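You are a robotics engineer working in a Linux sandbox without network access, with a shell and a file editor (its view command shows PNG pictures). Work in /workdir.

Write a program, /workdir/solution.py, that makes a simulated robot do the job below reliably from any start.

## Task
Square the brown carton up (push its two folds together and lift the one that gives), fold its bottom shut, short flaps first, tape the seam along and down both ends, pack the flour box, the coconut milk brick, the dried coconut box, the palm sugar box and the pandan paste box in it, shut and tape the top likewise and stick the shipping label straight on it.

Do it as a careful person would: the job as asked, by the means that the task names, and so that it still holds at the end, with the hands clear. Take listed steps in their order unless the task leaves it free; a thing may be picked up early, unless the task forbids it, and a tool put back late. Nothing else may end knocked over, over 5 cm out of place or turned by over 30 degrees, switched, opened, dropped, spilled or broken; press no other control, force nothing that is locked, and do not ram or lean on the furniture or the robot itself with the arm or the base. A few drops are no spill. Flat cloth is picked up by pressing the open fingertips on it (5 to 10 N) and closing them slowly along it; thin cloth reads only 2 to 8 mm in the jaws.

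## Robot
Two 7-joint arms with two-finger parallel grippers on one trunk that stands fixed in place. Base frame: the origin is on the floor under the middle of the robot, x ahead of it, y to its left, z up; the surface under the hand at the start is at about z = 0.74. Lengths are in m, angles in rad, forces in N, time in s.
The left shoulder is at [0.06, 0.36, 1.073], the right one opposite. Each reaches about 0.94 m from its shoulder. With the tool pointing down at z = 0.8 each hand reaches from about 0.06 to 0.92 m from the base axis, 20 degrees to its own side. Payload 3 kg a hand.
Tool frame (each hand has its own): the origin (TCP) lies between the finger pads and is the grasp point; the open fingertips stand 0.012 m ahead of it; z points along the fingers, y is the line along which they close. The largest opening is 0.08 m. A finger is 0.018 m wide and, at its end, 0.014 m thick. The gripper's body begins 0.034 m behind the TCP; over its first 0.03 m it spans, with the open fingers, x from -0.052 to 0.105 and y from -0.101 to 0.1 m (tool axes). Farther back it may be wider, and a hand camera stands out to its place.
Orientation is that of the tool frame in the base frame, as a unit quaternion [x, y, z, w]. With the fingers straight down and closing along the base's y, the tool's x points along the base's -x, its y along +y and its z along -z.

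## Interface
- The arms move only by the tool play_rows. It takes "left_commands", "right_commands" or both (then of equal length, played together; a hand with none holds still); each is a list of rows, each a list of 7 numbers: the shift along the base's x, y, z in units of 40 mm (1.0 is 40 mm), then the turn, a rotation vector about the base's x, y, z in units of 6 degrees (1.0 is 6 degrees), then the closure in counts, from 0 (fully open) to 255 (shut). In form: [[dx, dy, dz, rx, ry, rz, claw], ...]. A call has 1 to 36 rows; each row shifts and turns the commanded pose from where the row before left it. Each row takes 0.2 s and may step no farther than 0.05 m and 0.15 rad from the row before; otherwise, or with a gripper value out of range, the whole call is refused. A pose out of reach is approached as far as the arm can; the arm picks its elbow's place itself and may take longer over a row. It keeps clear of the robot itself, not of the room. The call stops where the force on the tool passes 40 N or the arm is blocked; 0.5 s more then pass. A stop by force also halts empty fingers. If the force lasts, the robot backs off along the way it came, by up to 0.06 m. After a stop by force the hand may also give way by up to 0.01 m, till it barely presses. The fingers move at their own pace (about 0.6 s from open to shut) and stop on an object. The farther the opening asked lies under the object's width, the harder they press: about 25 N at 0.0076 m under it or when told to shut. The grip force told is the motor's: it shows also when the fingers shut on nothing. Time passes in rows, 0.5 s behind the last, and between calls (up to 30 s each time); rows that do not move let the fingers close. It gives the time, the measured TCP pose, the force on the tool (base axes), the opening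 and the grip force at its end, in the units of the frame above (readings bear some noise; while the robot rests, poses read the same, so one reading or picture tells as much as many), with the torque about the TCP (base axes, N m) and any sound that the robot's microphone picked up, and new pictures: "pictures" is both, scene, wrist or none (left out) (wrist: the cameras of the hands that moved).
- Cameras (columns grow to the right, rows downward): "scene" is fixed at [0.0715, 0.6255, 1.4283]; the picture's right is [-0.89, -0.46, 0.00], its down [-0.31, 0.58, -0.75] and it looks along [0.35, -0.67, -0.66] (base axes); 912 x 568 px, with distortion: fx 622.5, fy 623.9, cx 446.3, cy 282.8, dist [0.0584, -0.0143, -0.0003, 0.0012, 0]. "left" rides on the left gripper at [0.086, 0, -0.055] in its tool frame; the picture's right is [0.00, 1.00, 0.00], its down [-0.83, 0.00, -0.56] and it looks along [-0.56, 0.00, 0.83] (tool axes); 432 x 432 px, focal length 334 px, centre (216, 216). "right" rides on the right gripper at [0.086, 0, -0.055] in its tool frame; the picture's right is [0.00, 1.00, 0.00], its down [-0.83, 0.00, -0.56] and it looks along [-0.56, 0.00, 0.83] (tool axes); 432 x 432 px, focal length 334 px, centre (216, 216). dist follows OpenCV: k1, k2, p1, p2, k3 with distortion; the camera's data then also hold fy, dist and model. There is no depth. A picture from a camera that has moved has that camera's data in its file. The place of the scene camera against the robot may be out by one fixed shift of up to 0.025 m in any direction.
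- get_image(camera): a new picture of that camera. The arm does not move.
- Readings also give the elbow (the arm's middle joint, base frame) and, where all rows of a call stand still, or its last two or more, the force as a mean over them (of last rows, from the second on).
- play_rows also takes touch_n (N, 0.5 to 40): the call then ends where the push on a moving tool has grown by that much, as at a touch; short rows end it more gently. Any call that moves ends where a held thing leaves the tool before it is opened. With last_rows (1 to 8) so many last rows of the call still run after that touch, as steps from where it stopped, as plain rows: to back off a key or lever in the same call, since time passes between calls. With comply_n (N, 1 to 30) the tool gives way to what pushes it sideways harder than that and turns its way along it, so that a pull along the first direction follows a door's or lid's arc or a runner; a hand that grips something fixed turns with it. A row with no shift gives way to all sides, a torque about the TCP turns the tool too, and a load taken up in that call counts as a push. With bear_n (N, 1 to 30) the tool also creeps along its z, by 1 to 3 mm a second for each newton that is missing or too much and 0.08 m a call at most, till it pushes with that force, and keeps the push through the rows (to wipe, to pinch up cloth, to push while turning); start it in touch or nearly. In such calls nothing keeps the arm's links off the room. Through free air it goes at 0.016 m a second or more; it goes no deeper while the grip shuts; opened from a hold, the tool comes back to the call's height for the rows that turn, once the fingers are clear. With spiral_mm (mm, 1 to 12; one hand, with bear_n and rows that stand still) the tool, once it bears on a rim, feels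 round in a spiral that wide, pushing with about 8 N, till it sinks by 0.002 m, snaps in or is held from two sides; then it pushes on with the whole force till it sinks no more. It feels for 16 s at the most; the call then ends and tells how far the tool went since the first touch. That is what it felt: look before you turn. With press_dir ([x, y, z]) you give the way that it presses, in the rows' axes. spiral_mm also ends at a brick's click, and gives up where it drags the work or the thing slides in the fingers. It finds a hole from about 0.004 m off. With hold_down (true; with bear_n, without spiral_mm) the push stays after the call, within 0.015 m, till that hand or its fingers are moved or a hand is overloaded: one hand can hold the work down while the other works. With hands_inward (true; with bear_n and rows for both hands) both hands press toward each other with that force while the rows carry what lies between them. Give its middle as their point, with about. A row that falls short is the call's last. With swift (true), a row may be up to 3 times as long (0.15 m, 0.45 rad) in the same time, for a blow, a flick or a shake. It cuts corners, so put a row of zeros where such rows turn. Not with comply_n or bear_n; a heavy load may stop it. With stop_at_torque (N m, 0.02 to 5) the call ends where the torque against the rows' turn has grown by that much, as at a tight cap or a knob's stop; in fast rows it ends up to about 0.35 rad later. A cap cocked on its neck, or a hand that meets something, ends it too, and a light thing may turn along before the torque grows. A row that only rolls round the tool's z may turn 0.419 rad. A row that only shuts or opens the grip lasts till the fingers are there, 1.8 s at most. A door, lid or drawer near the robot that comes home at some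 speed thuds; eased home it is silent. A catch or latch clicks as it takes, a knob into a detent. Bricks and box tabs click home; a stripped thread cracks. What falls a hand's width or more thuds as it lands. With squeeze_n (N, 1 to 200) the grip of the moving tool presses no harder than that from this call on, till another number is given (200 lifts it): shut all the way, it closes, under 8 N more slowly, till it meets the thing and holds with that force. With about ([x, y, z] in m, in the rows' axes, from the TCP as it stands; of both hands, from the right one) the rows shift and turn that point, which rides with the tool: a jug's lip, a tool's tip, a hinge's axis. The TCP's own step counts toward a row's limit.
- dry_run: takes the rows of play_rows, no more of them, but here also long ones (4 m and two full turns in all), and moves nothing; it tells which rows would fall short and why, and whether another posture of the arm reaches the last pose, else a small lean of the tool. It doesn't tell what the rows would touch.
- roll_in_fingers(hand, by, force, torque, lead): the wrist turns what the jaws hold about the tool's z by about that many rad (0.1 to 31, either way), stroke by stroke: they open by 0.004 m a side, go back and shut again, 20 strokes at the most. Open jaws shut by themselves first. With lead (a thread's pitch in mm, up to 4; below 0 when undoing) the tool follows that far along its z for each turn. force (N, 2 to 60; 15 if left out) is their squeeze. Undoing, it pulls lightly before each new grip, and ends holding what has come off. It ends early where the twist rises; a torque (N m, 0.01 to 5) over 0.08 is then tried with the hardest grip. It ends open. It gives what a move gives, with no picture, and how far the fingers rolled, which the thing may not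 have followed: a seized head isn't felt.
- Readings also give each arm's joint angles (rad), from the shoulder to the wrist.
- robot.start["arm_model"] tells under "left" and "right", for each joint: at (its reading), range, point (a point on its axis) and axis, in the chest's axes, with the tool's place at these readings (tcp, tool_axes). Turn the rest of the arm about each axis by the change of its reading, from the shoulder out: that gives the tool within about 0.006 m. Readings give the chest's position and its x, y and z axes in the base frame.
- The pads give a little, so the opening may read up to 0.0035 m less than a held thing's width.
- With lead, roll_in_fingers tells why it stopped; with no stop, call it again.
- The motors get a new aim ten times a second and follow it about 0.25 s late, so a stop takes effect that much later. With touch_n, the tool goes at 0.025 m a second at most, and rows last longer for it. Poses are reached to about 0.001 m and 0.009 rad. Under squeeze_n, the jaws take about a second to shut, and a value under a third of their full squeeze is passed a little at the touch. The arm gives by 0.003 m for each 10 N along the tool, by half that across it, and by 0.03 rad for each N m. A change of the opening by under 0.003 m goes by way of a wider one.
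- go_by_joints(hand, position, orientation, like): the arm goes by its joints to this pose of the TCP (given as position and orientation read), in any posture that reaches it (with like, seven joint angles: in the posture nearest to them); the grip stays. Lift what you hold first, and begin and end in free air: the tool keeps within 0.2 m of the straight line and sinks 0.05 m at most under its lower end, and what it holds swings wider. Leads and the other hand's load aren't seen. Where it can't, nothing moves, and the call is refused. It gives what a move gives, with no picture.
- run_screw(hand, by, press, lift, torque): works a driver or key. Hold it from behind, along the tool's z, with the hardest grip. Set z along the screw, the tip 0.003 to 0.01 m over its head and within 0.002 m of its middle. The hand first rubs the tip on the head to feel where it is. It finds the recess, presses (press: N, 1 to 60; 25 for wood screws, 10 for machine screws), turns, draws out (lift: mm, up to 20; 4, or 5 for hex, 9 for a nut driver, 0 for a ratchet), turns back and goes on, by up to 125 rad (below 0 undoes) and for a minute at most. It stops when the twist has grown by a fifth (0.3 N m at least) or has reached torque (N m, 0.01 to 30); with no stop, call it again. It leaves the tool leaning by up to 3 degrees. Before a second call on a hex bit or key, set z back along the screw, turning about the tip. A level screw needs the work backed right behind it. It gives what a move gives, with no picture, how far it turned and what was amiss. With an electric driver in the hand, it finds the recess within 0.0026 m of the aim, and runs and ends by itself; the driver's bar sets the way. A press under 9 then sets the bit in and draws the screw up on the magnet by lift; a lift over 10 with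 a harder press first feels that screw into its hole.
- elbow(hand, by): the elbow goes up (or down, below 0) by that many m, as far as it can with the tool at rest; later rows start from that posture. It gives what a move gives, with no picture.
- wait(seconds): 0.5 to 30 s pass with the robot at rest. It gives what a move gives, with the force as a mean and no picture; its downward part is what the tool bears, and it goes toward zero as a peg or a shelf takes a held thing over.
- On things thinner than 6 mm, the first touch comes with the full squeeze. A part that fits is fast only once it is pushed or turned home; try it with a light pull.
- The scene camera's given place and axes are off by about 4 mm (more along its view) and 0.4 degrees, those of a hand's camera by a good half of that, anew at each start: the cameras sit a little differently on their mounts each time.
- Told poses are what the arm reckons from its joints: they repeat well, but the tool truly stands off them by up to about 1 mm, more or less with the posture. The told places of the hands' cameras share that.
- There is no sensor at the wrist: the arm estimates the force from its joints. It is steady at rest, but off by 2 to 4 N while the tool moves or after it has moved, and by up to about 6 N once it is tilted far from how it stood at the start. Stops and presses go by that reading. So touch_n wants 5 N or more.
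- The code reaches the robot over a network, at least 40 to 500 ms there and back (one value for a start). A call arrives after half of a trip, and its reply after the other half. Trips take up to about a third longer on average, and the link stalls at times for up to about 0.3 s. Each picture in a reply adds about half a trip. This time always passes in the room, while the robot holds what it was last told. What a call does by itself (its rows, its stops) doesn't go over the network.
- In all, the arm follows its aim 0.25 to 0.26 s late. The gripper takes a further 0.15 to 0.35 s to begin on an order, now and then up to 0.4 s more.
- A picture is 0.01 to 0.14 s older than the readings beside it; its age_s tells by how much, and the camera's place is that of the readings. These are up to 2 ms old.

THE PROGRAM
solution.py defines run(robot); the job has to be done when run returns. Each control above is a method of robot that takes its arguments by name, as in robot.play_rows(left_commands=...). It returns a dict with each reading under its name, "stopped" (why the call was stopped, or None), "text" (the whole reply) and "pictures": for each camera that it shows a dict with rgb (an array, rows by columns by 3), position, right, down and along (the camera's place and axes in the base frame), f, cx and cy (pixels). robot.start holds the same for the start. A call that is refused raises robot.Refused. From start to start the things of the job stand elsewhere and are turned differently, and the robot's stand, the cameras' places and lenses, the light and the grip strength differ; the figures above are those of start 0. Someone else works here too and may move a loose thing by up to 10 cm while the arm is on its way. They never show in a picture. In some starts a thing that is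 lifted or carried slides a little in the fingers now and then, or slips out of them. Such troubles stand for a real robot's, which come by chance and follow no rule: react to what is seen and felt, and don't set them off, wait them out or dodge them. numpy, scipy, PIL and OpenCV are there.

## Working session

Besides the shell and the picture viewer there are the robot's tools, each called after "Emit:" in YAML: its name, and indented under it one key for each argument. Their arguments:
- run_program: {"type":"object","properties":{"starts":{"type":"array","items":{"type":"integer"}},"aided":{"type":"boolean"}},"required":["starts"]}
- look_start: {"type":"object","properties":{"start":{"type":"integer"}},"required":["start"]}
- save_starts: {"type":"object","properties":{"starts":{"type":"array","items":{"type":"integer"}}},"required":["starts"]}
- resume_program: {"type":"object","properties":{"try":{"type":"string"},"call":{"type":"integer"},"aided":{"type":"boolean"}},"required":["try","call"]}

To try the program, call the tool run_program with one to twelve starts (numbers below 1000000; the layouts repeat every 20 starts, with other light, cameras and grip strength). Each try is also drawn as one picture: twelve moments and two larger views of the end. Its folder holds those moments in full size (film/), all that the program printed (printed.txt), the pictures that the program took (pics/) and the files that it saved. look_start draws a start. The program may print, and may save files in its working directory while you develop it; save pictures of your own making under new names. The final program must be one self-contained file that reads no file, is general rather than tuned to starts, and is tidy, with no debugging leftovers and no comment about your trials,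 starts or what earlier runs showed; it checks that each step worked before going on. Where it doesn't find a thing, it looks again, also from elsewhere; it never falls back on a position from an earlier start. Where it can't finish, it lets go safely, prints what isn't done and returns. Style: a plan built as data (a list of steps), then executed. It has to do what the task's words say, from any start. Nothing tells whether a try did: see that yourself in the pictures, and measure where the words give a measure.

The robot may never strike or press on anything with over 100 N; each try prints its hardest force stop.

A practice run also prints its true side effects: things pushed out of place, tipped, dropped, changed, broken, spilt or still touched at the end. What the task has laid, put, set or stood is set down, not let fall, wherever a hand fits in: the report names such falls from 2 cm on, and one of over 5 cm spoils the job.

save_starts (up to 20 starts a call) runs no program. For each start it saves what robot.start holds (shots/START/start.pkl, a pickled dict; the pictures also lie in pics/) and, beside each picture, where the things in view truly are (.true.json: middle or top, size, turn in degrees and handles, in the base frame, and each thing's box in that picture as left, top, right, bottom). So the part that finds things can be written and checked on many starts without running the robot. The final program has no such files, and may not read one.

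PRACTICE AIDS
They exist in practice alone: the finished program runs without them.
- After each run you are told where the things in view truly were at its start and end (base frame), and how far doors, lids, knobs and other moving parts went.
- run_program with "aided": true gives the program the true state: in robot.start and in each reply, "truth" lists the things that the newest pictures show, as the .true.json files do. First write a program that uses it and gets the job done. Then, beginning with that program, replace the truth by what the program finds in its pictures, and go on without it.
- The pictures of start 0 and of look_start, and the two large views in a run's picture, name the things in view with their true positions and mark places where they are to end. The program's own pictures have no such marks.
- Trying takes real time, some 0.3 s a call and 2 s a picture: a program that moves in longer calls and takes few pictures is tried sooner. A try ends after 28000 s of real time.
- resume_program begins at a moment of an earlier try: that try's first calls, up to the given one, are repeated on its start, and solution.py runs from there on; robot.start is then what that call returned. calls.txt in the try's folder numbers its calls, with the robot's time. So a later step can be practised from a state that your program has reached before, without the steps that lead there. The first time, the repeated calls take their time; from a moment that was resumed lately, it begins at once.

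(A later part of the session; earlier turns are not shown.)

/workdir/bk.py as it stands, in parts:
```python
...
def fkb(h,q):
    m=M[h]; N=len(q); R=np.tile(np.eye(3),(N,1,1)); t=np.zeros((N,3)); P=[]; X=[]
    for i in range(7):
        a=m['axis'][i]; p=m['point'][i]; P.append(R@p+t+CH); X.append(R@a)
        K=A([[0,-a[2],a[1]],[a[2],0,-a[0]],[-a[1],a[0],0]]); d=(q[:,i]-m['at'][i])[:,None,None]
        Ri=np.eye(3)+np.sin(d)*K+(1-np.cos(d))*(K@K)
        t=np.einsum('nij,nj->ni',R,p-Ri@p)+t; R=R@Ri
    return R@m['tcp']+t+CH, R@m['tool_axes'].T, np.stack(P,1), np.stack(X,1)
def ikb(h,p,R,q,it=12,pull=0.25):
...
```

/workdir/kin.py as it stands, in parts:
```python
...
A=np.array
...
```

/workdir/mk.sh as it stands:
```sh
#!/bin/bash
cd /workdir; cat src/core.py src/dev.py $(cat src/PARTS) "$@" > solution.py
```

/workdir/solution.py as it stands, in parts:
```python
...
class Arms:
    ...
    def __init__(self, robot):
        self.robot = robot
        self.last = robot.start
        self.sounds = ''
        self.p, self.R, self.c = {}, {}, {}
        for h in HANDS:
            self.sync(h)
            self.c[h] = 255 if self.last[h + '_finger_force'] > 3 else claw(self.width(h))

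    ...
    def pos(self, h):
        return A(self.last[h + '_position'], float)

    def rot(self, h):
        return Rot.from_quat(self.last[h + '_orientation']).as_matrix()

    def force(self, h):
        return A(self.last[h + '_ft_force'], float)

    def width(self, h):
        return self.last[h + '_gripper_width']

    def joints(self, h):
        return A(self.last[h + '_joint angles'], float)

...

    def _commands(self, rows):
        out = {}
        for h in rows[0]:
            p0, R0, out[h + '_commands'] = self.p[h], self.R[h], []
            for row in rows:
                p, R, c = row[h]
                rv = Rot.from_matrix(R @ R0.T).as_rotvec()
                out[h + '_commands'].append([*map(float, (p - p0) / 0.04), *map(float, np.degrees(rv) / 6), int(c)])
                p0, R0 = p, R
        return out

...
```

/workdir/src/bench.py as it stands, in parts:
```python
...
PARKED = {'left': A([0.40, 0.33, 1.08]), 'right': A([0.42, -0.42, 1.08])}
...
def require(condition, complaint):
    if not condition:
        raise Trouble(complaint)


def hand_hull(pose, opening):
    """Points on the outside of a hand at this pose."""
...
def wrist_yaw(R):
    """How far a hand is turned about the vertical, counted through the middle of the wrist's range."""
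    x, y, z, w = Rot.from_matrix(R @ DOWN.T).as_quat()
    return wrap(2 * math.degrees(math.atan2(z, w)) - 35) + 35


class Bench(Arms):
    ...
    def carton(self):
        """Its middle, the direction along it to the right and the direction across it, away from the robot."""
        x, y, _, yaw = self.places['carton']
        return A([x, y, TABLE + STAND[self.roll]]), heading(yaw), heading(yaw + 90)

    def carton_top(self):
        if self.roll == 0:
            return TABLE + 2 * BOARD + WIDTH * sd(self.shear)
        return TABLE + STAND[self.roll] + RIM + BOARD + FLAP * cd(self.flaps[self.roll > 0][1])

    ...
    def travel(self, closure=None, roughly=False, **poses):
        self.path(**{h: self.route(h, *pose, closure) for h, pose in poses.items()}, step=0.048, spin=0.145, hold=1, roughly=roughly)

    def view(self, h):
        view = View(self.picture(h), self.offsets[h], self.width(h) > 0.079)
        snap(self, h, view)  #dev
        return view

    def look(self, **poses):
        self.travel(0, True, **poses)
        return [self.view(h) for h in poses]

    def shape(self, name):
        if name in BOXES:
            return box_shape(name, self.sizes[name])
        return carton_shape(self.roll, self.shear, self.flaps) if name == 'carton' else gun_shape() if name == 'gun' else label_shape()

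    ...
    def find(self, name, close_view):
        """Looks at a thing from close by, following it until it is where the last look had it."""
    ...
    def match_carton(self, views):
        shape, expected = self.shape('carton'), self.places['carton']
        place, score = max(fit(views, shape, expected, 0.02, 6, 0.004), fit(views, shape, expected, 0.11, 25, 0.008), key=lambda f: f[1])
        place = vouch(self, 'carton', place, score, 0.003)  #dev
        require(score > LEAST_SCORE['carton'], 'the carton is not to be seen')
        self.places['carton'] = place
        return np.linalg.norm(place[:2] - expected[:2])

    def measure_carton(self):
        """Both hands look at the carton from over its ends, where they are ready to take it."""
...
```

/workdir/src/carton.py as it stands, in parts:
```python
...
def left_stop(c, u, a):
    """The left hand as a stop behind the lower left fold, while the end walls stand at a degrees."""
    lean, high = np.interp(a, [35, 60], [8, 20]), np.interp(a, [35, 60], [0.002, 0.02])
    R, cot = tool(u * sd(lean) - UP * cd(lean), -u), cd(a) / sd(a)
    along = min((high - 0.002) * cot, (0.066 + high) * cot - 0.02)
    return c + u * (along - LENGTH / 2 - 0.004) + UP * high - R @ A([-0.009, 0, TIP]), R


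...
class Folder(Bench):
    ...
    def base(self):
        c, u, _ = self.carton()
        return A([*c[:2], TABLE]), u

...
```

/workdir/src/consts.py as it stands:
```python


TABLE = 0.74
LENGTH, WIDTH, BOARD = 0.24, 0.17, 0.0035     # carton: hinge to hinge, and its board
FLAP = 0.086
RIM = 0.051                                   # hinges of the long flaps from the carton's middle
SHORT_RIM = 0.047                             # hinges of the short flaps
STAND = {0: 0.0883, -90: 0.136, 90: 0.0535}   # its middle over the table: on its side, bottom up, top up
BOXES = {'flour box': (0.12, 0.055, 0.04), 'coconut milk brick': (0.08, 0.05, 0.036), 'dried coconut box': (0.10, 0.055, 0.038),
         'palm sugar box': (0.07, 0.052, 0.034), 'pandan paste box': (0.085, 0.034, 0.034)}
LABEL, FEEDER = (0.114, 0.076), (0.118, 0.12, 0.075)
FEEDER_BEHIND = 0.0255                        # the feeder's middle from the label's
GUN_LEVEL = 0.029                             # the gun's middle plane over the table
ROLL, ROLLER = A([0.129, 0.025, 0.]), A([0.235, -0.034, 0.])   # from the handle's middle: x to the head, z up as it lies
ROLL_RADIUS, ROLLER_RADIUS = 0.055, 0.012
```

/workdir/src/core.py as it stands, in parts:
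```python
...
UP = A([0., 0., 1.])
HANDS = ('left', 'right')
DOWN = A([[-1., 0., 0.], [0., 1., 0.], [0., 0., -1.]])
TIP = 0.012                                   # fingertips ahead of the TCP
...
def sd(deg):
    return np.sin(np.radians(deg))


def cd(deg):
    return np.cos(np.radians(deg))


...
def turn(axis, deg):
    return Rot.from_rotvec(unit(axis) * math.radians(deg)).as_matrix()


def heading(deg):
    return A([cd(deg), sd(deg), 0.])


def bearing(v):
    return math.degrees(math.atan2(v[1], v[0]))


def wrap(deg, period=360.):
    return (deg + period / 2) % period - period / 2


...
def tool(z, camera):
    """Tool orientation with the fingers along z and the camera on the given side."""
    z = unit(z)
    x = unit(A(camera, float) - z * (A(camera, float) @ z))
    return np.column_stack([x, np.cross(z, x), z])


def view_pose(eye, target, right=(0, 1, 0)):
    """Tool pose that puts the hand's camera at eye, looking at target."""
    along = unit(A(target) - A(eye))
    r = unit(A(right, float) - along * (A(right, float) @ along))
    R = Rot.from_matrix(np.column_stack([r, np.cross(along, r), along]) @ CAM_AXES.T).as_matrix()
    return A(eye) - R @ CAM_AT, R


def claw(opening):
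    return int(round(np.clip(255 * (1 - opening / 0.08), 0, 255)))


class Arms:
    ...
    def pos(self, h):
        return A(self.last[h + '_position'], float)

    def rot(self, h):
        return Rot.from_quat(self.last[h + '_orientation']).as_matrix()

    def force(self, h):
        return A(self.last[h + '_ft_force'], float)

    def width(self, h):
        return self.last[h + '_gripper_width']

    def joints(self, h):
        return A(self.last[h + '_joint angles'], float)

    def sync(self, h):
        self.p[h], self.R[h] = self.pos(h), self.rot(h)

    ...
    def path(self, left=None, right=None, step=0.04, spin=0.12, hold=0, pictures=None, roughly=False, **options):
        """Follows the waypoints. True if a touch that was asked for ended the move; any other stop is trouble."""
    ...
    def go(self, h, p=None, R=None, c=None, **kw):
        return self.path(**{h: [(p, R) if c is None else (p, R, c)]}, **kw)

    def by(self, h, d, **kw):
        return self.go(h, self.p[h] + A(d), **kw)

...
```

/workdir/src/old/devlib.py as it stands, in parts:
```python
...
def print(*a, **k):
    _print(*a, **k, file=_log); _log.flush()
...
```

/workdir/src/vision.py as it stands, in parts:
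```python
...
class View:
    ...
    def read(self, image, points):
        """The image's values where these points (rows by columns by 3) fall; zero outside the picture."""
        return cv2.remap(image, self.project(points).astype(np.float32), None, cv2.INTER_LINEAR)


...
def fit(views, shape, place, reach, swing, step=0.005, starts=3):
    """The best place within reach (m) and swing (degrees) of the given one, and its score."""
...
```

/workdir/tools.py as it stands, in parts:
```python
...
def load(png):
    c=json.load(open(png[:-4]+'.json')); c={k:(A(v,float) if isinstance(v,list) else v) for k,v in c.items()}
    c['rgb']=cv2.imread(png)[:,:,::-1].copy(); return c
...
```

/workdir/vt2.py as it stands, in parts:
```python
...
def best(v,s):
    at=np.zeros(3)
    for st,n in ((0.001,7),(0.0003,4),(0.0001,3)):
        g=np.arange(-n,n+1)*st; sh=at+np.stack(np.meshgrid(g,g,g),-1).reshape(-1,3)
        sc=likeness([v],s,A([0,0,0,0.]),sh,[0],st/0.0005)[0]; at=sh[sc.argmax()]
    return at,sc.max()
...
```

```bash
cd /workdir; sed -i 's/np.interp(a, \[35, 60\], \[0.002, 0.02\])/np.interp(a, [35, 60], [0.004, 0.02])/; s/min((high - 0.002) \* cot/min((high - 0.004) * cot/' src/carton.py
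cat > src/tape.py <<'E'


TAIL = 0.06                                   # how far the tape runs down each end
GUN_GRIP = A([0.031, 0, 0.002])
GUN_WAY = A([0.58, -0.5, 1.2]), tool(heading(17) - UP, [0, -1, 0])


def gun_axes(tilt, travel):
    """The gun with its head down, leading the handle by tilt degrees."""
    x, y = travel * sd(tilt) - UP * cd(tilt), -travel * cd(tilt) - UP * sd(tilt)
    return np.column_stack([x, y, np.cross(x, y)])


def gun_grasp(pitch):
    return tool([sd(pitch), 0, -cd(pitch)], [-1, 0, 0])


def on_handle(place, pitch, up=0.):
    G = turn(UP, place[3])
    return A([*place[:2], TABLE + GUN_LEVEL + up]) + G @ GUN_GRIP, G @ gun_grasp(pitch)


class Taper(Folder):
    """Works the tape gun with the right hand."""

    def take_gun(self):
        def close_view(place):
            G = turn(UP, place[3])
            return 'right', view_pose(place[:3] + G @ [0.02, 0, 0.33], place[:3] + G @ [0.10, 0, GUN_LEVEL], G[:, 1])

        place = self.find('gun', close_view)
        self.path(right=[on_handle(place, 38, 0.12), on_handle(place, 38, 0.03)])
        require(not self.go('right', *on_handle(place, 38), step=0.005, touch_n=15), 'something is in the way of the handle')
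        self.grip('right', 255, squeeze_n=200)
        show(self, 'gun gripped')  #dev
        require(0.016 < self.width('right') < 0.027, 'the fingers have missed the handle')
        self.held = 'gun'
        self.by('right', UP * 0.04, step=0.008)
        self.view('right')  #dev
        self.by('right', UP * 0.3, step=0.03)
        self.go('right', *GUN_WAY)
        self.view('right')  #dev
        require(0.016 < self.width('right') < 0.027, 'the gun is not in the fingers')

    def tape(self):
        """Runs the tape up one end, along the seam and down the other end, and cuts it."""
        self.measure_carton() if self.held != 'gun' else None
        c, u, w = self.carton()
        top, t = c + UP * (RIM + BOARD), -u
        if self.held != 'gun':
            self.take_gun()
        grip, grasp = GUN_GRIP - [0.001, 0, 0], gun_grasp(45)
        end, ride = LENGTH / 2 + BOARD + ROLLER_RADIUS, ROLLER_RADIUS - 0.002

        def pose(along, up, tilt):
            G = gun_axes(tilt, t)
            return top + t * along + UP * up + G @ (grip - ROLLER), G @ grasp

        self.path(right=[GUN_WAY, pose(-end - 0.04, 0.06, 20)], left=[view_pose(top + t * 0.06 + UP * 0.26, top - t * (end + 0.06) + UP * 0.13, -w) + (0,)])
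        self.view('left'); self.view('right'); vouch_gun(self, grip, grasp)  #dev
        self.go('left', top + t * 0.06 + UP * 0.10, tool(-UP, t), 0, squeeze_n=200)
        self.go('left', top + t * 0.06 + UP * (TIP + 0.004), step=0.008)
        self.by('left', -UP * 0.008, step=0.002, hold=2)
        show(self, 'hold')  #dev
        self.sounds = ''
        self.path(right=[pose(-end - 0.02, 0, 20), pose(-end - 0.01, -TAIL, 20)], step=0.02, hold=1)
        show(self, 'wall')  #dev
        self.go('right', *pose(-end + 0.010, -TAIL, 20), step=0.003, hold=3)
        show(self, 'press')  #dev
        self.go('right', *pose(-end + 0.010, -0.01, 20), step=0.004, hold=1)
        show(self, 'up')  #dev
        self.path(right=[pose(-end + ROLLER_RADIUS - 0.002 * cd(a), ride * sd(a), 20) for a in (0, 20, 45, 70, 90)], step=0.003, hold=2)
        show(self, 'corner')  #dev
        self.go('right', *pose(-0.04, ride, 20), step=0.005, hold=1)
        show(self, 'top')  #dev
        self.by('left', UP * 0.1, step=0.01)
        R = tool(-w * sd(25) - UP * cd(25), w + t * 0.5)
        self.go('left', top + w * 0.16 + t * 0.1 + UP * 0.12, R, 255)
        self.path(right=[pose(0, ride, 5), pose(0.06, ride, -15), pose(0.11, ride, -35)], step=0.008, spin=0.04, hold=1)
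        show(self, 'end')  #dev
        steady = top + w * 0.055 - t * 0.02 - R[:, 2] * TIP
        self.path(left=[(steady + UP * 0.04, None), (steady + UP * 0.006, None)], step=0.02)
        self.go('left', steady - UP * 0.001, step=0.002, hold=2)
        show(self, 'steady')  #dev
        corner = ((-0.012, ride, -45), (0, ride, -56), (0.008, 0.006, -60), (0.008, -0.008, -60), (0, -0.012, -60), (-0.006, -0.014, -60))
        self.path(right=[pose(end + along, up, tilt) for along, up, tilt in corner], step=0.004, spin=0.04, hold=1)
        show(self, 'round')  #dev
        self.go('right', *pose(end - 0.006, -TAIL, -60), step=0.004, hold=1)
        show(self, 'down')  #dev
        unrolled, self.sounds = 'rip' in self.sounds, ''
        for tilt in (-44, -39, -34, -29):
            self.go('right', *pose(end - 0.006, -TAIL, tilt), spin=0.04, hold=2)
            show(self, tilt)  #dev
            if 'snap' in self.sounds:
                break
        self.go('right', *pose(end + 0.04, -TAIL, tilt), step=0.008)
        self.path(left=[(steady + UP * 0.1 + w * 0.05, None), (PARKED['left'] + [0.1, 0, 0], DOWN, 0)])
        self.by('right', UP * 0.15)
        self.go('right', *GUN_WAY)
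        note('   unrolled', unrolled, 'cut', 'snap' in self.sounds)  #dev
        self.flaps[self.roll > 0] = [90, 90]

    def put_gun_back(self):
        if self.held != 'gun':
            self.take_gun()
        home = self.gun_home
        self.path(right=[on_handle(home, 45, 0.3), on_handle(home, 45, 0.12)], step=0.03)
        self.go('right', *on_handle(home, 42, 0.03), step=0.015)
        self.by('right', -UP * 0.04, step=0.003, touch_n=7)
        show(self, 'gun down')  #dev
        self.held, self.places['gun'] = None, home
        self.grip('right', claw(0.05))
        self.path(right=[(self.p['right'] - self.R['right'][:, 2] * 0.03 + UP * 0.05, None), (self.p['right'] + UP * 0.2, None)], step=0.02)
E
cat > src/pack.py <<'E'


GRIP_DEPTH = 0.004                            # the TCP under the top of a box
OFF_CENTRE = 0.029                            # the TCP from the carton's middle, so that the hand's camera fits in


def over_box(place, size, flip=0, lean=0, up=0.):
    """A hand on a box, so far toward one end that the other end fits in the carton."""
    R = turn(UP, wrap(place[3], 180) + flip) @ DOWN
    return A([*place[:2], place[2] + size[2] - GRIP_DEPTH + up]) - R[:, 0] * max(0, size[0] / 2 - 0.046), turn(R[:, 0], lean) @ R


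class Packer(Taper):
    """Packs the boxes."""

    def hand_for(self, place):
        return 'left' if place[1] > -0.02 else 'right'

    def take_box(self, name, squeeze):
        def close_view(place):
            h = self.hand_for(place)
            other = HANDS[h == 'left']
            if np.linalg.norm(self.p[other] - PARKED[other]) > 0.03:
                self.travel(0, **{other: (PARKED[other], DOWN)})
            R = turn(UP, np.clip(wrap(place[3], 180), -70, 70)) @ DOWN
            return h, (A([*place[:2], max(0.90, self.carton_top() - 0.02)]) + R[:, 0] * 0.02, R)

        place, size = self.find(name, close_view), self.sizes[name]
        h = 'left' if np.linalg.norm(self.p['right'] - PARKED['right']) < 0.03 else 'right'
        require(size[2] < 0.06, f'the {name} stands on end')
        opening, blocks = min(0.08, size[1] + 0.018), self.blocks([name])

        def merit(variant):
            pose = over_box(place, size, *variant)
            room = min(self.room(hand_hull((pose[0] + UP * up, pose[1]), opening), blocks) for up in (0, 0.03))
            strain = abs(wrap(place[3], 180) + variant[0] - (10 if h == 'left' else 30))
            return min(room, 0.01) - 0.0002 * abs(variant[1]) - 0.00002 * strain - 0.001 * max(0, strain - 125)

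        flips = (0, 180 if wrap(place[3], 180) < 20 else -180)
        variant = max(((flip, lean) for flip in flips for lean in (0, -6, 6, -12, 12)), key=merit)
        note('   variant', h, variant, round(merit(variant) * 1000))  #dev
        above = over_box(place, size, *variant, self.p[h][2] - place[2] - size[2])
        midway = turn(UP, (wrist_yaw(self.R[h]) + wrist_yaw(above[1])) / 2) @ DOWN
        self.path(**{h: [(None, midway), (*above, claw(opening)), over_box(place, size, *variant, 0.025)]}, step=0.03)
        blocked = self.go(h, *over_box(place, size, *variant), step=0.005, touch_n=8)
        require(not blocked or self.p[h][2] < place[2] + size[2] + 0.002, f'something is in the way of the {name}')
        self.grip(h, 255, squeeze_n=squeeze)
        show(self, 'gripped')  #dev
        require(abs(self.width(h) - size[1] + 0.002) < 0.007, f'the fingers have missed the {name}')
        self.held = name
        self.by(h, UP * 0.03, step=0.008)
        return h

    def stow(self, h, size, side, floor):
        """Lowers the held box into the open carton; side: 0 for the middle, or the end that it is pushed to."""
        c, u, far = self.carton()
        level, block_first = tool(-UP, -far), tool(-UP * cd(8) - far * sd(8), -far)
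        line, brim = A([*c[:2], 0.]) + far * OFF_CENTRE, c[2] + RIM + FLAP

        def toward(end, height):
            """The pose that gets farthest to that end while the forearm stays above the flaps."""
            tilt = {1: 13, 0: 0, -1: 7}[end]
            reach = LENGTH / 2 - 0.002 - 0.101 * cd(tilt) + 0.037 * sd(tilt)
            return line + u * end * reach + UP * height, tool(u * end * sd(tilt) - UP * cd(tilt), -far)

        self.travel(**{h: (line + UP * (brim + 0.07) - far * 0.012, block_first)})
        self.view(h)  #dev
        way_in = [(line + UP * (brim - down) - far * back, block_first) for down, back in ((0.052, 0.016), (0.06, 0.007), (0.085, 0.007))]
        self.path(**{h: [*way_in, (line + UP * (brim - 0.10), level), toward(side, floor + size[2] + 0.012)]}, step=0.012, hold=1)
        show(self, 'in')  #dev
        self.by(h, -UP * 0.022, step=0.002, touch_n=5)
        show(self, 'set')  #dev
        self.held = None
        self.grip(h, claw(size[1] + (0.014 if side else 0.006)))
        over, low = floor + size[2] + TIP + 0.012, floor + size[2] - 0.002
        if side:
            self.path(**{h: [(self.p[h] - self.R[h][:, 2] * 0.026 + UP * 0.003, None), (line + UP * over, level)]}, step=0.01)
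            self.grip(h, 255, squeeze_n=8)
            self.path(**{h: [toward(-side, over), toward(-side, low), (line + UP * low - u * side * 0.017, level)]}, step=0.008)
            spreading = [(None, None, claw(w)) for w in (0.015, 0.03, 0.045, 0.06, 0.07, 0.08, 0.08, 0.08)]
            self.path(**{h: [*spreading, (line + UP * low - u * side * 0.005, None)]}, step=0.004, hold=2)
            show(self, 'pushed')  #dev
            self.grip(h, claw(0.06))
        self.path(**{h: [(line + UP * over, None), (line + UP * (brim + 0.06), None)]}, step=0.02)

    def pack(self, name, squeeze, side, under):
        floor = TABLE + 2 * BOARD if side else TABLE + BOARD
        floor = self.places[under][2] + self.sizes[under][2] if under else floor
        if not self.packed:
            self.measure_carton()
        h = self.take_box(name, squeeze)
        self.stow(h, self.sizes[name], side, floor)
        c, u, far = self.carton()
        views = self.look(**{h: view_pose(c - far * 0.05 + UP * 0.38, c, -u)})
        self.match_carton(views)
        c, u, far = self.carton()
        expected = [*(c + u * side * 0.07 + far * 0.02)[:2], floor, bearing(far)]
        self.places[name], score = fit(views, self.shape(name), expected, 0.04, 25)
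        vouch(self, name, self.places[name], score, 1)  #dev
        self.packed.append(name)
E
cat > src/label.py <<'E'


STRIP = LABEL[0] / 3                          # the label bends about a line this far from each end
LABEL_ASIDE = 0.044                           # its middle from the seam


def label_pinch(bend, d, pitch):
    """The left hand with the label's free end between its fingertips; d runs from that end along the label."""
    z = d * cd(pitch) - UP * sd(pitch)
    return bend - z * (0.02 + TIP), tool(z, np.cross(UP, d))


class Labeller(Packer):
    """Takes the label from its feeder and sticks it on."""

    def take_label(self):
        def close_view(place):
            R = turn(UP, place[3]) @ DOWN
            return 'left', (A([*place[:2], 0.93]) + R[:, 0] * 0.04, R)

        place = self.find('label', close_view)
        d = heading(place[3])
        bend = A([*place[:2], TABLE + FEEDER[2] + 0.0015]) - d * STRIP / 2
        at, R = label_pinch(bend, d, 40)
        self.path(left=[(at - d * 0.1 + UP * 0.13, None), (at - d * 0.07 + UP * 0.1, R, claw(0.05)), (at - d * 0.05 - UP * 0.004, R)], step=0.03)
        self.path(left=[(at - UP * 0.004, R), (at, R)], step=0.006, hold=1)
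        show(self, 'at label')  #dev
        self.grip('left', 255, squeeze_n=200)
        show(self, 'pinched')  #dev
        self.held = 'label'
        self.by('left', (UP - d) * 0.1, step=0.004, hold=1)
        show(self, 'pulled')  #dev
        self.view('left')  #dev

    def stick_label(self):
        self.measure_carton()
        c, u, far = self.carton()
        middle = c + UP * (RIM + BOARD) + far * LABEL_ASIDE
        self.travel(right=(middle + u * 0.22 + UP * 0.2, tool(-UP, u)))
        self.take_label()
        far_end = middle + u * LABEL[0] / 2

        def laying(angle, extra=0.):
            return label_pinch(far_end + (UP * sd(angle) - u * cd(angle)) * (2 * STRIP - 0.002) + UP * extra, u, 60)

        def pressing(along, lean, up):
            R = tool(-u * sd(lean) - UP * cd(lean), u)
            return middle + u * along + UP * up - R @ A([0.009, 0, TIP]), R, 255

        def press(along, lean):
            self.path(right=[pressing(along, lean, 0.03), pressing(along, lean, 0.008)], step=0.02)
            self.by('right', -UP * 0.014, step=0.002, touch_n=7)
            show(self, 'pressed')  #dev

        self.travel(left=laying(80, 0.05))
        spy(self, middle + UP * 0.05, u, far)  #dev
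        self.path(left=[laying(80, 0.01), *(laying(a) for a in (80, 70, 60, 50, 40, 30, 20, 10, 3))], step=0.005, hold=1)
        show(self, 'laid')  #dev
        spy(self, middle + UP * 0.02, u, far)  #dev
        self.go('right', *pressing(STRIP + 0.07, 40, 0.08))
        press(STRIP, 40)
        self.held = None
        self.grip('left', claw(0.02))
        self.by('left', -u * 0.05 + UP * 0.003, step=0.005)
        self.by('left', -u * 0.08 + UP * 0.12)
        for along in (0, -STRIP, -STRIP - 0.012):
            self.by('right', UP * 0.03, step=0.015)
            press(along, 20)
        self.by('right', UP * 0.05, step=0.015)
        self.flaps = [[90, 90], [90, 90]]
        self.measure_carton()

    def park(self):
        self.travel(0, True, **{h: (PARKED[h], DOWN) for h in HANDS})

    def recover(self):
        """After trouble: lets go of what has slipped and draws the hands up."""
        for h in HANDS:
            self.sync(h)
        self.held = None
        for h in HANDS:
            self.grip(h, claw(min(0.08, self.width(h) + 0.015)))
            self.go(h, A([*self.p[h][:2], max(self.p[h][2], 0.93)]), step=0.02, roughly=True)
E
cat > src/plan.py <<'E'


PLAN = [
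    ('find everything', 'survey', ()),
    ('push the folds together', 'push_folds_together', ()),
    ('set the carton square', 'set_square', ()),
    ('turn it bottom up', 'turn_over', (-90, (0, -90), (-0.014, 0.02), 0.40)),
    ('fold the short bottom flaps', 'fold_short_flaps', (30,)),
    ('fold the long bottom flaps', 'fold_long_flaps', ()),
    ('swing it round for the gun', 'carry', (-55, 0.40, ['gun'])),
    ('tape the bottom', 'tape', ()),
    ('put the gun back', 'put_gun_back', ()),
    ('swing it back', 'carry', (-90, 0.40, [])),
    ('turn it on its side', 'turn_over', (0, (-90, 0), (-0.014, 0.02), 0.40)),
    ('turn it top up', 'turn_over', (90, (-90, 0), (0.033, 0.05), 0.44)),
    ('set it clear of the boxes', 'carry', (-90, 0.38, list(BOXES))),
    ('pack the flour box', 'pack', ('flour box', 7, -1, None)),
    ('pack the coconut milk brick', 'pack', ('coconut milk brick', 8, 1, None)),
    ('pack the dried coconut box', 'pack', ('dried coconut box', 8, 0, None)),
    ('pack the palm sugar box', 'pack', ('palm sugar box', 8, 1, 'coconut milk brick')),
    ('pack the pandan paste box', 'pack', ('pandan paste box', 4, 0, 'dried coconut box')),
    ('set it within easy reach', 'carry', (-90, 0.44, [])),
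    ('fold the short top flaps', 'fold_short_flaps', (26,)),
    ('fold the long top flaps', 'fold_long_flaps', ()),
    ('swing it round for the gun', 'carry', (-55, 0.46, ['gun'])),
    ('tape the top', 'tape', ()),
    ('put the gun back', 'put_gun_back', ()),
    ('stick the label on', 'stick_label', ()),
    ('take the hands away', 'park', ()),
]
ATTEMPTS = 3


def run(robot):
    worker = Labeller(robot)
    first = restore(worker)  #dev
    for number, (title, skill, arguments) in enumerate(PLAN):
        if number < first or number > LAST: continue  #dev
        begin(worker, number, title)  #dev
        for attempt in range(ATTEMPTS):
            try:
                getattr(worker, skill)(*arguments)
                break
            except (Trouble, robot.Refused) as trouble:
                print(f'{title}: {trouble}')
                failed(worker, trouble)  #dev
                worker.recover()
        else:
            print('Not done: ' + '; '.join(step[0] for step in PLAN[number:]))
            return
    begin(worker, 99, 'end')  #dev
E
cat > src/dev.py <<'E'
import time, pickle, os, re, traceback, io
_log = open('log.txt', 'w')
def note(*a):
    print(*a, file=_log); _log.flush()
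f3 = lambda v, n=0: " ".join(f"{x:.{n}f}" for x in v)
_t0 = time.time(); _calls = [0]; LIMIT = [1500, 3000]; LAST = 99; STATE = None; STEP = [0]; _snaps = [0]; _heard = ['']; KNOWN = {}; TRUST = 1
def watchdog():
    _calls[0] += 1
    if _calls[0] > LIMIT[0] or time.time() - _t0 > LIMIT[1]:
        note('WATCHDOG', _calls, time.time() - _t0); os._exit(3)
def show(b, tag='', hands=HANDS):
    o = f"  [{tag}] #{_calls[0]}"
    for h in hands:
        lo, hi = A([-2.74,-1.78,-2.9,.15,-2.8,-.58,-3.65]), A([2.74,1.78,2.9,3.04,2.8,3.12,2.08]); q = b.joints(h); m = np.minimum(q - lo, hi - q)
        o += f" |{h[0].upper()} {f3(b.pos(h)*1000)} F {f3(b.force(h),0)} w{b.width(h)*1000:.0f}" + (f" j{m.argmin()+1}:{m.min():.2f}" if m.min() < .15 else '')
    if b.sounds != _heard[0]: o += ' ' + ' '.join(re.findall(r'snap|rip|thud|click|crack', b.sounds[len(_heard[0]):] if b.sounds.startswith(_heard[0]) else b.sounds))
    _heard[0] = b.sounds
    note(o)
def T(b, name):
    l = [t for t in b.last.get('truth', []) if t['name'] == name]
    return l[0] if l else None
def true_carton(b):
    side = {'front': (0, 0.0868), 'back': (0, -0.0868), 'left': (-0.1218, 0), 'right': (0.1218, 0)}
    X, Y, o = [], [], ''
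    for t in sorted(b.last.get('truth', []), key=lambda t: t['name'][::-1]):
        w = t['name'].split()
        if w[:2] != ['brown', 'carton'] or w[-1] == 'inside': continue
        if len(w) == 2: X.append([*side['front'], 0]); Y.append(t['centre']); continue
        if w[2] not in side: continue
        if w[3] == 'wall': X.append([*side[w[2]], 0]); Y.append(t['centre'])
        else:
            X.append([*side[w[2]], (0.051 if w[2] in ('front', 'back') else 0.047) * (1 if w[3] == 'top' else -1)]); Y.append(t['pivot'])
        if 'now' in t and abs(t['now']) > 1.5 and abs(t['now'] - 90) > 1.5 or w[3] == 'wall' and w[2] == 'right': o += f" {w[2][0]}{w[3][0].upper()}={t.get('now', 0):.0f}"
    X, Y = A(X), A(Y)
    if b.roll == 0 and b.shear < 90:
        t = T(b, 'brown carton')
        return (A([*t['centre'][:2], TABLE, t['yaw']]) if t else None), o
    if len(X) < 3 or np.linalg.matrix_rank(X - X.mean(0), 0.02) < 2: return None, o
    R = Rot.align_vectors(Y - Y.mean(0), X - X.mean(0))[0].as_matrix(); c = Y.mean(0) - R @ X.mean(0); res = np.abs(X@R.T+c-Y).max()
    return (A([*c[:2], TABLE, wrap(bearing(R[:,0]) + 90, 180) - 90]) if res < .006 else None), f"z {c[2]*1000-740:.0f} up {R[2,2]:.2f} res {res*1000:.0f}{o}"
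def vouch(b, name, place, score, tol):
    o, true = '', None
    if name == 'carton': true, o = true_carton(b)
    else:
        t = T(b, {'gun': 'red tape gun', 'label': 'shipping label'}.get(name, name))
        if t:
            true = A([*(t['handles'][0] if name == 'gun' else t['centre'])[:2], place[2], t['yaw'] + 90 * (name == 'label')]); o = f"z {t['centre'][2]*1000-740:.0f}"
    line = f"   {name[:9]} {score:.2f} @ {f3(place[:2]*1000)} {place[3]:.0f}"
    if true is not None:
        e = place - true; e[3] = wrap(e[3], 180 if name in BOXES else 360); bad = np.linalg.norm(e[:2]) > tol or abs(e[3]) > tol * 600
        line += f" err {f3(e[:2]*1000,1)} {e[3]:.1f}" + (' !!' if bad else '')
        if bad and TRUST == 0: place = true
    note(line, o, f'(s{_snaps[0]})')
    return place
def vouch_gun(b, grip, grasp):
    t = T(b, 'red tape gun')
    if t: note('   gun in hand', f3((A(t['handles'][0]) - b.pos('right')) @ b.rot('right') @ grasp.T * 1000 + grip * 1000, 1), f3((A(t['centre']) - b.pos('right')) @ b.rot('right') @ grasp.T * 1000 + grip * 1000, 1))
def state(b):
    return {k: v for k, v in vars(b).items() if k not in ('robot', 'last', 'sounds')}
def snap(b, h, view):
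    _snaps[0] += 1; p = dict(b.last['pictures'][h]); p['rgb'] = cv2.imencode('.png', np.ascontiguousarray(p['rgb']))[1]
    pickle.dump(dict(p, truth=b.last.get('truth'), state=state(b), step=STEP[0], hands={k: (b.pos(k), b.rot(k), b.width(k)) for k in HANDS}), open(f's{_snaps[0]:03d}_{STEP[0]:02d}{h[0]}.pkl', 'wb'))
def spy(b, target, u, far):
    keep = b.p['right'], b.R['right']
    b.go('right', *view_pose(target + u * 0.2 + UP * 0.13 - far * 0.06, target, far), 0, roughly=True); b.view('right')
    note('   label', T(b, 'shipping label')); b.go('right', *keep)
def begin(b, number, title):
    STEP[0] = number; note(f"{number} {title} #{_calls[0]} t={b.last['clock']:.0f} real={time.time()-_t0:.0f}")
    pickle.dump((number, _calls[0], state(b)), open(f'state{number:02d}.pk', 'wb'))
def restore(b):
    if STATE is None: return 0
    number, _calls[0], s = pickle.loads(STATE); vars(b).update(s)
    return number
def failed(b, trouble):
    note('TROUBLE', [f'{f.name}:{f.lineno}' for f in traceback.extract_tb(trouble.__traceback__)[1:]], str(trouble)[:200]); show(b, 'trouble')
E
echo src/consts.py src/vision.py src/bench.py src/carton.py src/tape.py src/pack.py src/label.py src/plan.py > src/PARTS
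python3 - <<'E'
import sys; sys.path.insert(0,'/workdir')
from kin import M
print(M['left']['range'])
import json
print([t for t in json.load(open('/workdir/shots/0/pics/000_scene.true.json')) if 'gun' in t['name'] or 'label' in t['name']])
E
head -c 600 runs/052_start0/calls.txt
```

```text
[[-2.86234  2.86234]
 [-1.72788  1.72788]
 [-2.86234  2.86234]
 [ 0.10472  3.03687]
 [-2.86234  2.86234]
 [-0.57596  3.12414]
 [-3.64774  2.07694]]
1 1.8 s play_rows
2 5.3 s play_rows
3 7.3 s play_rows
4 9.4 s play_rows
5 9.5 s get_image
6 10.7 s play_rows
7 10.8 s get_image
8 13.6 s play_rows
9 13.7 s get_image
10 16.6 s play_rows
11 16.6 s get_image
12 19.5 s play_rows
13 19.6 s get_image
14 21.1 s play_rows
15 21.2 s get_image
16 24.0 s play_rows
17 26.8 s play_rows
18 26.9 s get_image
19 30.2 s play_rows
20 30.3 s get_image
21 32.4 s play_rows
22 32.4 s get_image
23 34.2 s play_rowsTraceback (most recent call last):
  File "<stdin>", line 5, in <module>
TypeError: string indices must be integers, not 'str'
```

```bash
cd /workdir; sed -i 's/A(\[-2.74,-1.78,-2.9,.15,-2.8,-.58,-3.65\]), A(\[2.74,1.78,2.9,3.04,2.8,3.12,2.08\])/A([-2.862,-1.728,-2.862,.105,-2.862,-.576,-3.648]), A([2.862,1.728,2.862,3.037,2.862,3.124,2.077])/' src/dev.py
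python3 - <<'E'
import json,glob,pickle
L={}
for s in range(20):
    T={}
    for f in glob.glob(f'/workdir/shots/{s}/pics/*.true.json'):
        d=json.load(open(f)); d=d if isinstance(d,list) else d.get('things',d)
        for t in d: T[t['name']]=t
    L[s]=T
pickle.dump(L,open('/workdir/layouts.pk','wb'))
print(L[0]['red tape gun']); print(L[0]['shipping label']); print(L[6].keys()); print(L[16].keys())
print({s:[round(v,3) for v in L[s]['wooden pusher']['centre'][:2]] for s in L if 'wooden pusher' in L[s]})
E
cat > mock.py <<'E'
"""kinematic stand-in for the robot: python3 - < mock.py with LAY=n"""
import os,pickle,sys,numpy as np
sys.path.insert(0,'/workdir'); import bk
from bk import M,ikb,fkb,Rot,A
os.makedirs(f'/tmp/mock{LAY}',exist_ok=True); os.chdir(f'/tmp/mock{LAY}')
G={}; exec(open('/workdir/solution.py').read(),G)
Lay=pickle.load(open('/workdir/layouts.pk','rb'))[LAY]
FR=[.25,.30,.35,.30,.40,.40,.30,.35,.40,.35,.25,.35,.30,.35,.35,.30,.30,.25,.40,.30][LAY]
if 'wooden pusher' in Lay: FR=round((Lay['wooden pusher']['centre'][0]-.203)*20)/20
def tr(n,d):
    t=Lay.get(n); return A([*t['centre'][:2],.74,t['yaw']]) if t else A(d)
P={n:tr(n,[FR+.25,.2,.74,0]) for n in G['BOXES']}; P['label']=tr('shipping label',0)+[0,0,0,90]
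P['carton']=tr('brown carton',[FR+.15,P['flour box'][1]-.19,.74,-90]); t=Lay.get('red tape gun')
P['gun']=A([*t['handles'][0][:2],.74,t['yaw']]) if t else A([FR+.15,P['carton'][1]-.42,.74,10])
class R:
    class Refused(Exception): pass
    def __init__(s):
        s.q={h:M[h]['at'][None].copy() for h in ('left','right')}; s.pose={h:[a[0] for a in fkb(h,s.q[h])[:2]] for h in s.q}; s.w={h:.08 for h in s.q}; s.t=0; s.worst={}; s.start=s.reply()
    def reply(s,stopped=None):
        r=dict(clock=s.t,stopped=stopped,text='heard: rip snap',pictures={h:{} for h in s.q})
        for h in s.q: r.update({h+'_position':s.pose[h][0],h+'_orientation':Rot.from_matrix(s.pose[h][1]).as_quat(),h+'_ft_force':[0,0,0],h+'_gripper_width':s.w[h],h+'_finger_force':0,h+'_joint angles':s.q[h][0]})
        return r
    def play_rows(s,touch_n=None,**k):
        for h in s.q:
            rows=k.get(h+'_commands') or []
            for r in rows:
                assert np.linalg.norm(r[:3])*.04<=.05 and np.radians(np.linalg.norm(r[3:6])*6)<=.15,r
                p,Rm=s.pose[h]; p=p+A(r[:3])*.04; Rm=Rot.from_rotvec(np.radians(A(r[3:6])*6)).as_matrix()@Rm; s.pose[h]=[p,Rm]; s.w[h]=.08*(1-r[6]/255)
                s.n=getattr(s,'n',0)+1
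                if np.linalg.norm(r[:3])>.3 or np.linalg.norm(r[3:6])>.4 or s.n%4==0:
                    s.q[h],e,mg=ikb(h,p[None],Rm[None],s.q[h],it=6); lo,hi=M[h]['range'].T; j=np.minimum(s.q[h][0]-lo,hi-s.q[h][0]).argmin()+1
                    v=-e[0]*10 if e[0]>.004 else mg[0]; key=(G['STEP'][0],h[0])
                    if v<s.worst.get(key,(9,))[0]: s.worst[key]=(v,j,p.round(2))
        s.t+=.7+.2*max(len(k.get(h+'_commands') or []) for h in s.q)
        return s.reply('touch as was asked' if touch_n==7 else None)
    def wait(s,seconds): s.t+=seconds; return s.reply()
    def get_image(s,camera): return s.reply()
class V:
    def __init__(s,*a): s.eye=np.zeros(3)
seen=set()
def vouch(b,name,place,score,tol):
    if name not in seen: seen.add(name); return P[name]
    return place
def shear(b,angles):
    c,u=b.base(); t=c+u*.07+G['UP']*.07; b.look(right=G['view_pose'](t+np.cross(u,G['UP'])*.2+G['UP']*.27,t,-u)); b.shear=52 if 2 in angles else 90
G.update(View=V,fit=lambda v,sh,pl,*a,**k:(A(pl,float),1.),table_edge=lambda v,xs,ys,side:FR+.425*(side>0),vouch=vouch,snap=lambda *a:0,require=lambda *a:0); G['Folder'].measure_shear=shear
r=R(); G['run'](r)
print(LAY,'front',FR,'t',round(r.t),'calls',G['_calls'][0],' '.join(f"{k[0]}{k[1]}:j{v[1]}={v[0]:.2f}" for k,v in r.worst.items() if v[0]<.06))
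print('   ',' '.join(l.strip().replace('spot ','').replace('variant ','').replace(' room ','/').replace(' ',',') for l in open('log.txt') if 'spot' in l or 'variant' in l))
E
./mk.sh; time (for l in 4 0; do (echo "LAY=$l"; cat mock.py) | python3 - & done; wait)
```

```text
{'name': 'red tape gun', 'centre': [0.522, -0.385, 0.769], 'size': [0.307, 0.125, 0.058], 'yaw': -2.0, 'tilt': 0, 'foot_top_z': [0.74, 0.798], 'handles': [[0.428, -0.4, 0.769]]}
{'name': 'shipping label', 'centre': [0.65, 0.249, 0.815], 'size': [0.076, 0.114, 0.0], 'yaw': -60.0, 'tilt': 0, 'foot_top_z': [0.814, 0.816], 'box': [86, 194, 198, 288]}
dict_keys(['flour box', 'brown carton inside', 'coconut milk brick', 'dried coconut box', 'palm sugar box', 'pandan paste box', 'shipping label', 'brown carton back top flap', 'brown carton right top flap', 'carton leaflet', 'brown carton back wall', 'brown carton right wall', 'label feeder', 'wooden pusher', 'red tape gun', 'brown carton front top flap'])
dict_keys(['flour box', 'brown carton inside', 'coconut milk brick', 'dried coconut box', 'palm sugar box', 'shipping label', 'label feeder', 'carton leaflet', 'press leaflet', 'brown carton back top flap', 'wooden pusher', 'brown carton right top flap', 'brown carton front top flap', 'brown carton back wall', 'brown carton left top flap', 'brown carton right wall'])
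{0: [0.453, 0.425], 1: [0.453, 0.425], 2: [0.503, 0.375], 3: [0.453, 0.375], 4: [0.603, 0.325], 5: [0.553, 0.425], 6: [0.453, 0.375], 7: [0.503, 0.375], 8: [0.603, 0.325], 9: [0.503, 0.375], 11: [0.503, 0.325], 12: [0.503, 0.425], 13: [0.553, 0.375], 14: [0.553, 0.425], 15: [0.503, 0.425], 16: [0.453, 0.325], 17: [0.453, 0.375], 18: [0.603, 0.325], 19: [0.453, 0.375]}
0 front 0.25 t 1021 calls 375 2r:j4=-0.07 3r:j4=0.04 7l:j5=-1.11 7r:j6=-1.76 8r:j6=-2.21 9r:j4=0.02 14l:j4=-0.46 15r:j7=0.02 22l:j5=-0.08 22r:j6=-1.76 23r:j6=-2.17 24r:j1=-4.98 25r:j6=-4.20
    450,-70/15 460,-100/21 450,-100/20 410,-130/16 450,-110/15 380,-170/19 left,(0,,0),10 left,(0,,0),9 right,(180,,0),9 right,(0,,0),9 left,(0,,0),8 480,-100/20 470,-80/15
4 front 0.4 t 1020 calls 375 7l:j6=-3.45 8r:j6=0.05 13l:j4=-0.64 14l:j2=-5.50 15l:j4=-0.65 16l:j2=-5.88 17l:j2=-5.89 18l:j2=-6.19 19l:j2=-5.82 20l:j2=-6.31 21l:j2=-6.68 22l:j6=-10.42 22r:j7=-3.26 24l:j2=-8.96 24r:j7=-6.19 25l:j2=-4.31
    515,-160/16 515,-110/25 515,-100/38 515,-100/38 515,-100/38 575,-200/16 left,(0,,0),10 left,(0,,0),10 left,(0,,6),8 right,(180,,0),-20 left,(0,,0),8 515,-100/98 515,-100/81
real	0m6.719s
user	0m12.834s
sys	0m0.250s
```

```bash
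cd /workdir; python3 - <<'E'
s=open('mock.py').read()
s=s.replace("key=(G['STEP'][0],h[0])","f=[x for x in traceback.extract_stack() if x.name not in ('path','go','by','both','travel','look','call','grip','play_rows','find')][-1]; key=(G['STEP'][0],h[0],f.name[:9]+':'+str(f.lineno))")
s=s.replace("s.worst[key]=(v,j,p.round(2))\n","s.worst[key]=(v,j,p.round(2))\n            if rows and np.linalg.norm(fkb(h,s.q[h])[0][0]-p)>.03 or rows and G['angle_between'](fkb(h,s.q[h])[1][0],Rm)>8: s.q[h]=bk.best(h,[(p,Rm)],24)[0][1]\n")
s=s.replace("import os,","import traceback,os,").replace("""f"{k[0]}{k[1]}:j{v[1]}={v[0]:.2f}" for k,v in r.worst.items() if v[0]<.06""","""f"{k[0]}{k[1]} {k[2]} j{v[1]}={v[0]:.2f}|" for k,v in r.worst.items() if v[0]<.0""")
open('mock.py','w').write(s)
E
cat > mk20 <<'E'
#!/bin/bash
cd /workdir; echo ${@:-$(seq 0 19)} | tr ' ' '\n' | OMP_NUM_THREADS=1 xargs -P2 -I{} sh -c '(echo "LAY={}"; cat mock.py) | python3 -'
E
chmod +x mk20; ./mk20 0 4 1 12 | cut -c1-700; grep -n "view_pose\|def take_gun\|def put_gun\|def tape\|def stick" solution.py | cut -c1-90
```

```text
0 front 0.25 t 1021 calls 375 2r set_squar:814 j4=-0.07| 7r take_gun:952 j1=-2.28| 7l tape:979 j5=-1.11| 7l tape:981 j2=-6.02| 8r put_gun_b:1027 j4=-1.00| 14l take_box:1061 j4=-0.46| 22r take_gun:952 j6=-1.48| 22l tape:979 j5=-0.21| 23r put_gun_b:1027 j4=-1.00| 24r spy:254 j2=-5.15| 24r spy:255 j7=-6.90|
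    450,-70/15 460,-100/21 450,-100/20 410,-130/16 450,-110/15 380,-170/19 left,(0,,0),10 left,(0,,0),9 right,(180,,0),9 right,(0,,0),9 left,(0,,0),8 480,-100/20 470,-80/15
4 front 0.4 t 1020 calls 375 7l tape:979 j6=-3.45| 7l tape:981 j2=-6.45| 13l pack:1127 j4=-0.64| 14l take_box:1061 j2=-5.56| 14l stow:1099 j1=-3.44| 14l pack:1127 j4=-0.64| 15l take_box:1061 j4=-0.61| 15l pack:1127 j4=-0.64| 16l close_vie:1057 j2=-5.93| 17l pack:1127 j4=-0.64| 18l measure_c:688 j4=-5.71| 22l tape:979 j5=-1.84| 22r tape:979 j7=-2.33| 22l tape:981 j1=-6.24| 24r spy:254 j7=-5.29| 24r spy:255 j7=-4.61|
    515,-160/16 515,-110/25 515,-100/38 515,-100/38 515,-100/38 575,-200/16 left,(0,,0),10 left,(0,,0),10 left,(0,,6),8 right,(180,,0),-20 left,(0,,0),8 515,-100/98 515,-100/81
1 front 0.25 t 1014 calls 375 1r push_fold:770 j7=-0.28| 1r push_fold:771 j7=-0.13| 2l set_squar:820 j4=-0.15| 3l measure_c:688 j4=-0.12| 3l move_cart:856 j6=-0.07| 7r take_gun:960 j4=-0.21| 7l tape:979 j6=-3.53| 7r tape:979 j7=-1.37| 7l tape:981 j2=-6.15| 8r put_gun_b:1027 j4=-1.04| 9r measure_c:688 j6=-4.49| 22r take_gun:952 j4=-1.16| 22r take_gun:960 j4=-0.57| 22l tape:979 j5=-0.20| 22r tape:979 j7=-1.20| 23r put_gun_b:1027 j4=-1.04| 24r measure_c:688 j6=-3.68| 24r spy:254 j2=-5.14| 24r spy:255 j7=-6.87|
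    470,-90/14 480,-100/40 470,-100/24 430,-120/15 450,-40/17 380,-110/13 left,(0,,0),10 left,(0,,0),9 right,(180,,12),6 right,(0,,0),8 left,(0,,-12),7 470,-20/16 470,-90/15
12 front 0.3 t 1011 calls 375 1r push_fold:770 j7=-0.42| 7l tape:979 j5=-0.20| 7r tape:979 j7=-1.57| 8r put_gun_b:1027 j6=-0.90| 22r take_gun:960 j6=-0.19| 22r take_gun:961 j6=-6.29| 22r tape:979 j7=-0.48| 23r put_gun_b:1027 j6=-0.89| 24l take_labe:1158 j7=-1.11| 24r spy:254 j2=-5.10| 24r spy:255 j7=-4.84|
    415,-30/15 485,-100/17 475,-100/19 445,-120/16 460,-80/16 415,-200/18 left,(0,,-12),6 left,(0,,-6),7 left,(0,,0),9 right,(0,,12),2 left,(0,,0),8 480,-60/17 510,-40/15
64:def view_pose(eye, target, right=(0, 1, 0)):
254:    b.go('right', *view_pose(target + u * 0.2 + UP * 0.13 - far * 0.06, target, far), 
613:        return self.look(**{h: view_pose(eye, [x, eye[1], TABLE]) for h, (eye, x) in (
630:            poses = {'left': view_pose([0.33, 0.20 + aside, 1.22], [0.52, 0.18 + aside
631:                     'right': view_pose([0.33, -0.14 + aside, 1.25], [0.50, -0.12 + as
750:        views = self.look(right=view_pose(target + np.cross(u, UP) * 0.2 + UP * 0.27, 
946:    def take_gun(self):
949:            return 'right', view_pose(place[:3] + G @ [0.02, 0, 0.33], place[:3] + G @
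965:    def tape(self):
979:        self.path(right=[GUN_WAY, pose(-end - 0.04, 0.06, 20)], left=[view_pose(top + 
1023:    def put_gun_back(self):
1127:        views = self.look(**{h: view_pose(c - far * 0.05 + UP * 0.38, c, -u)})
1168:    def stick_label(self):
```

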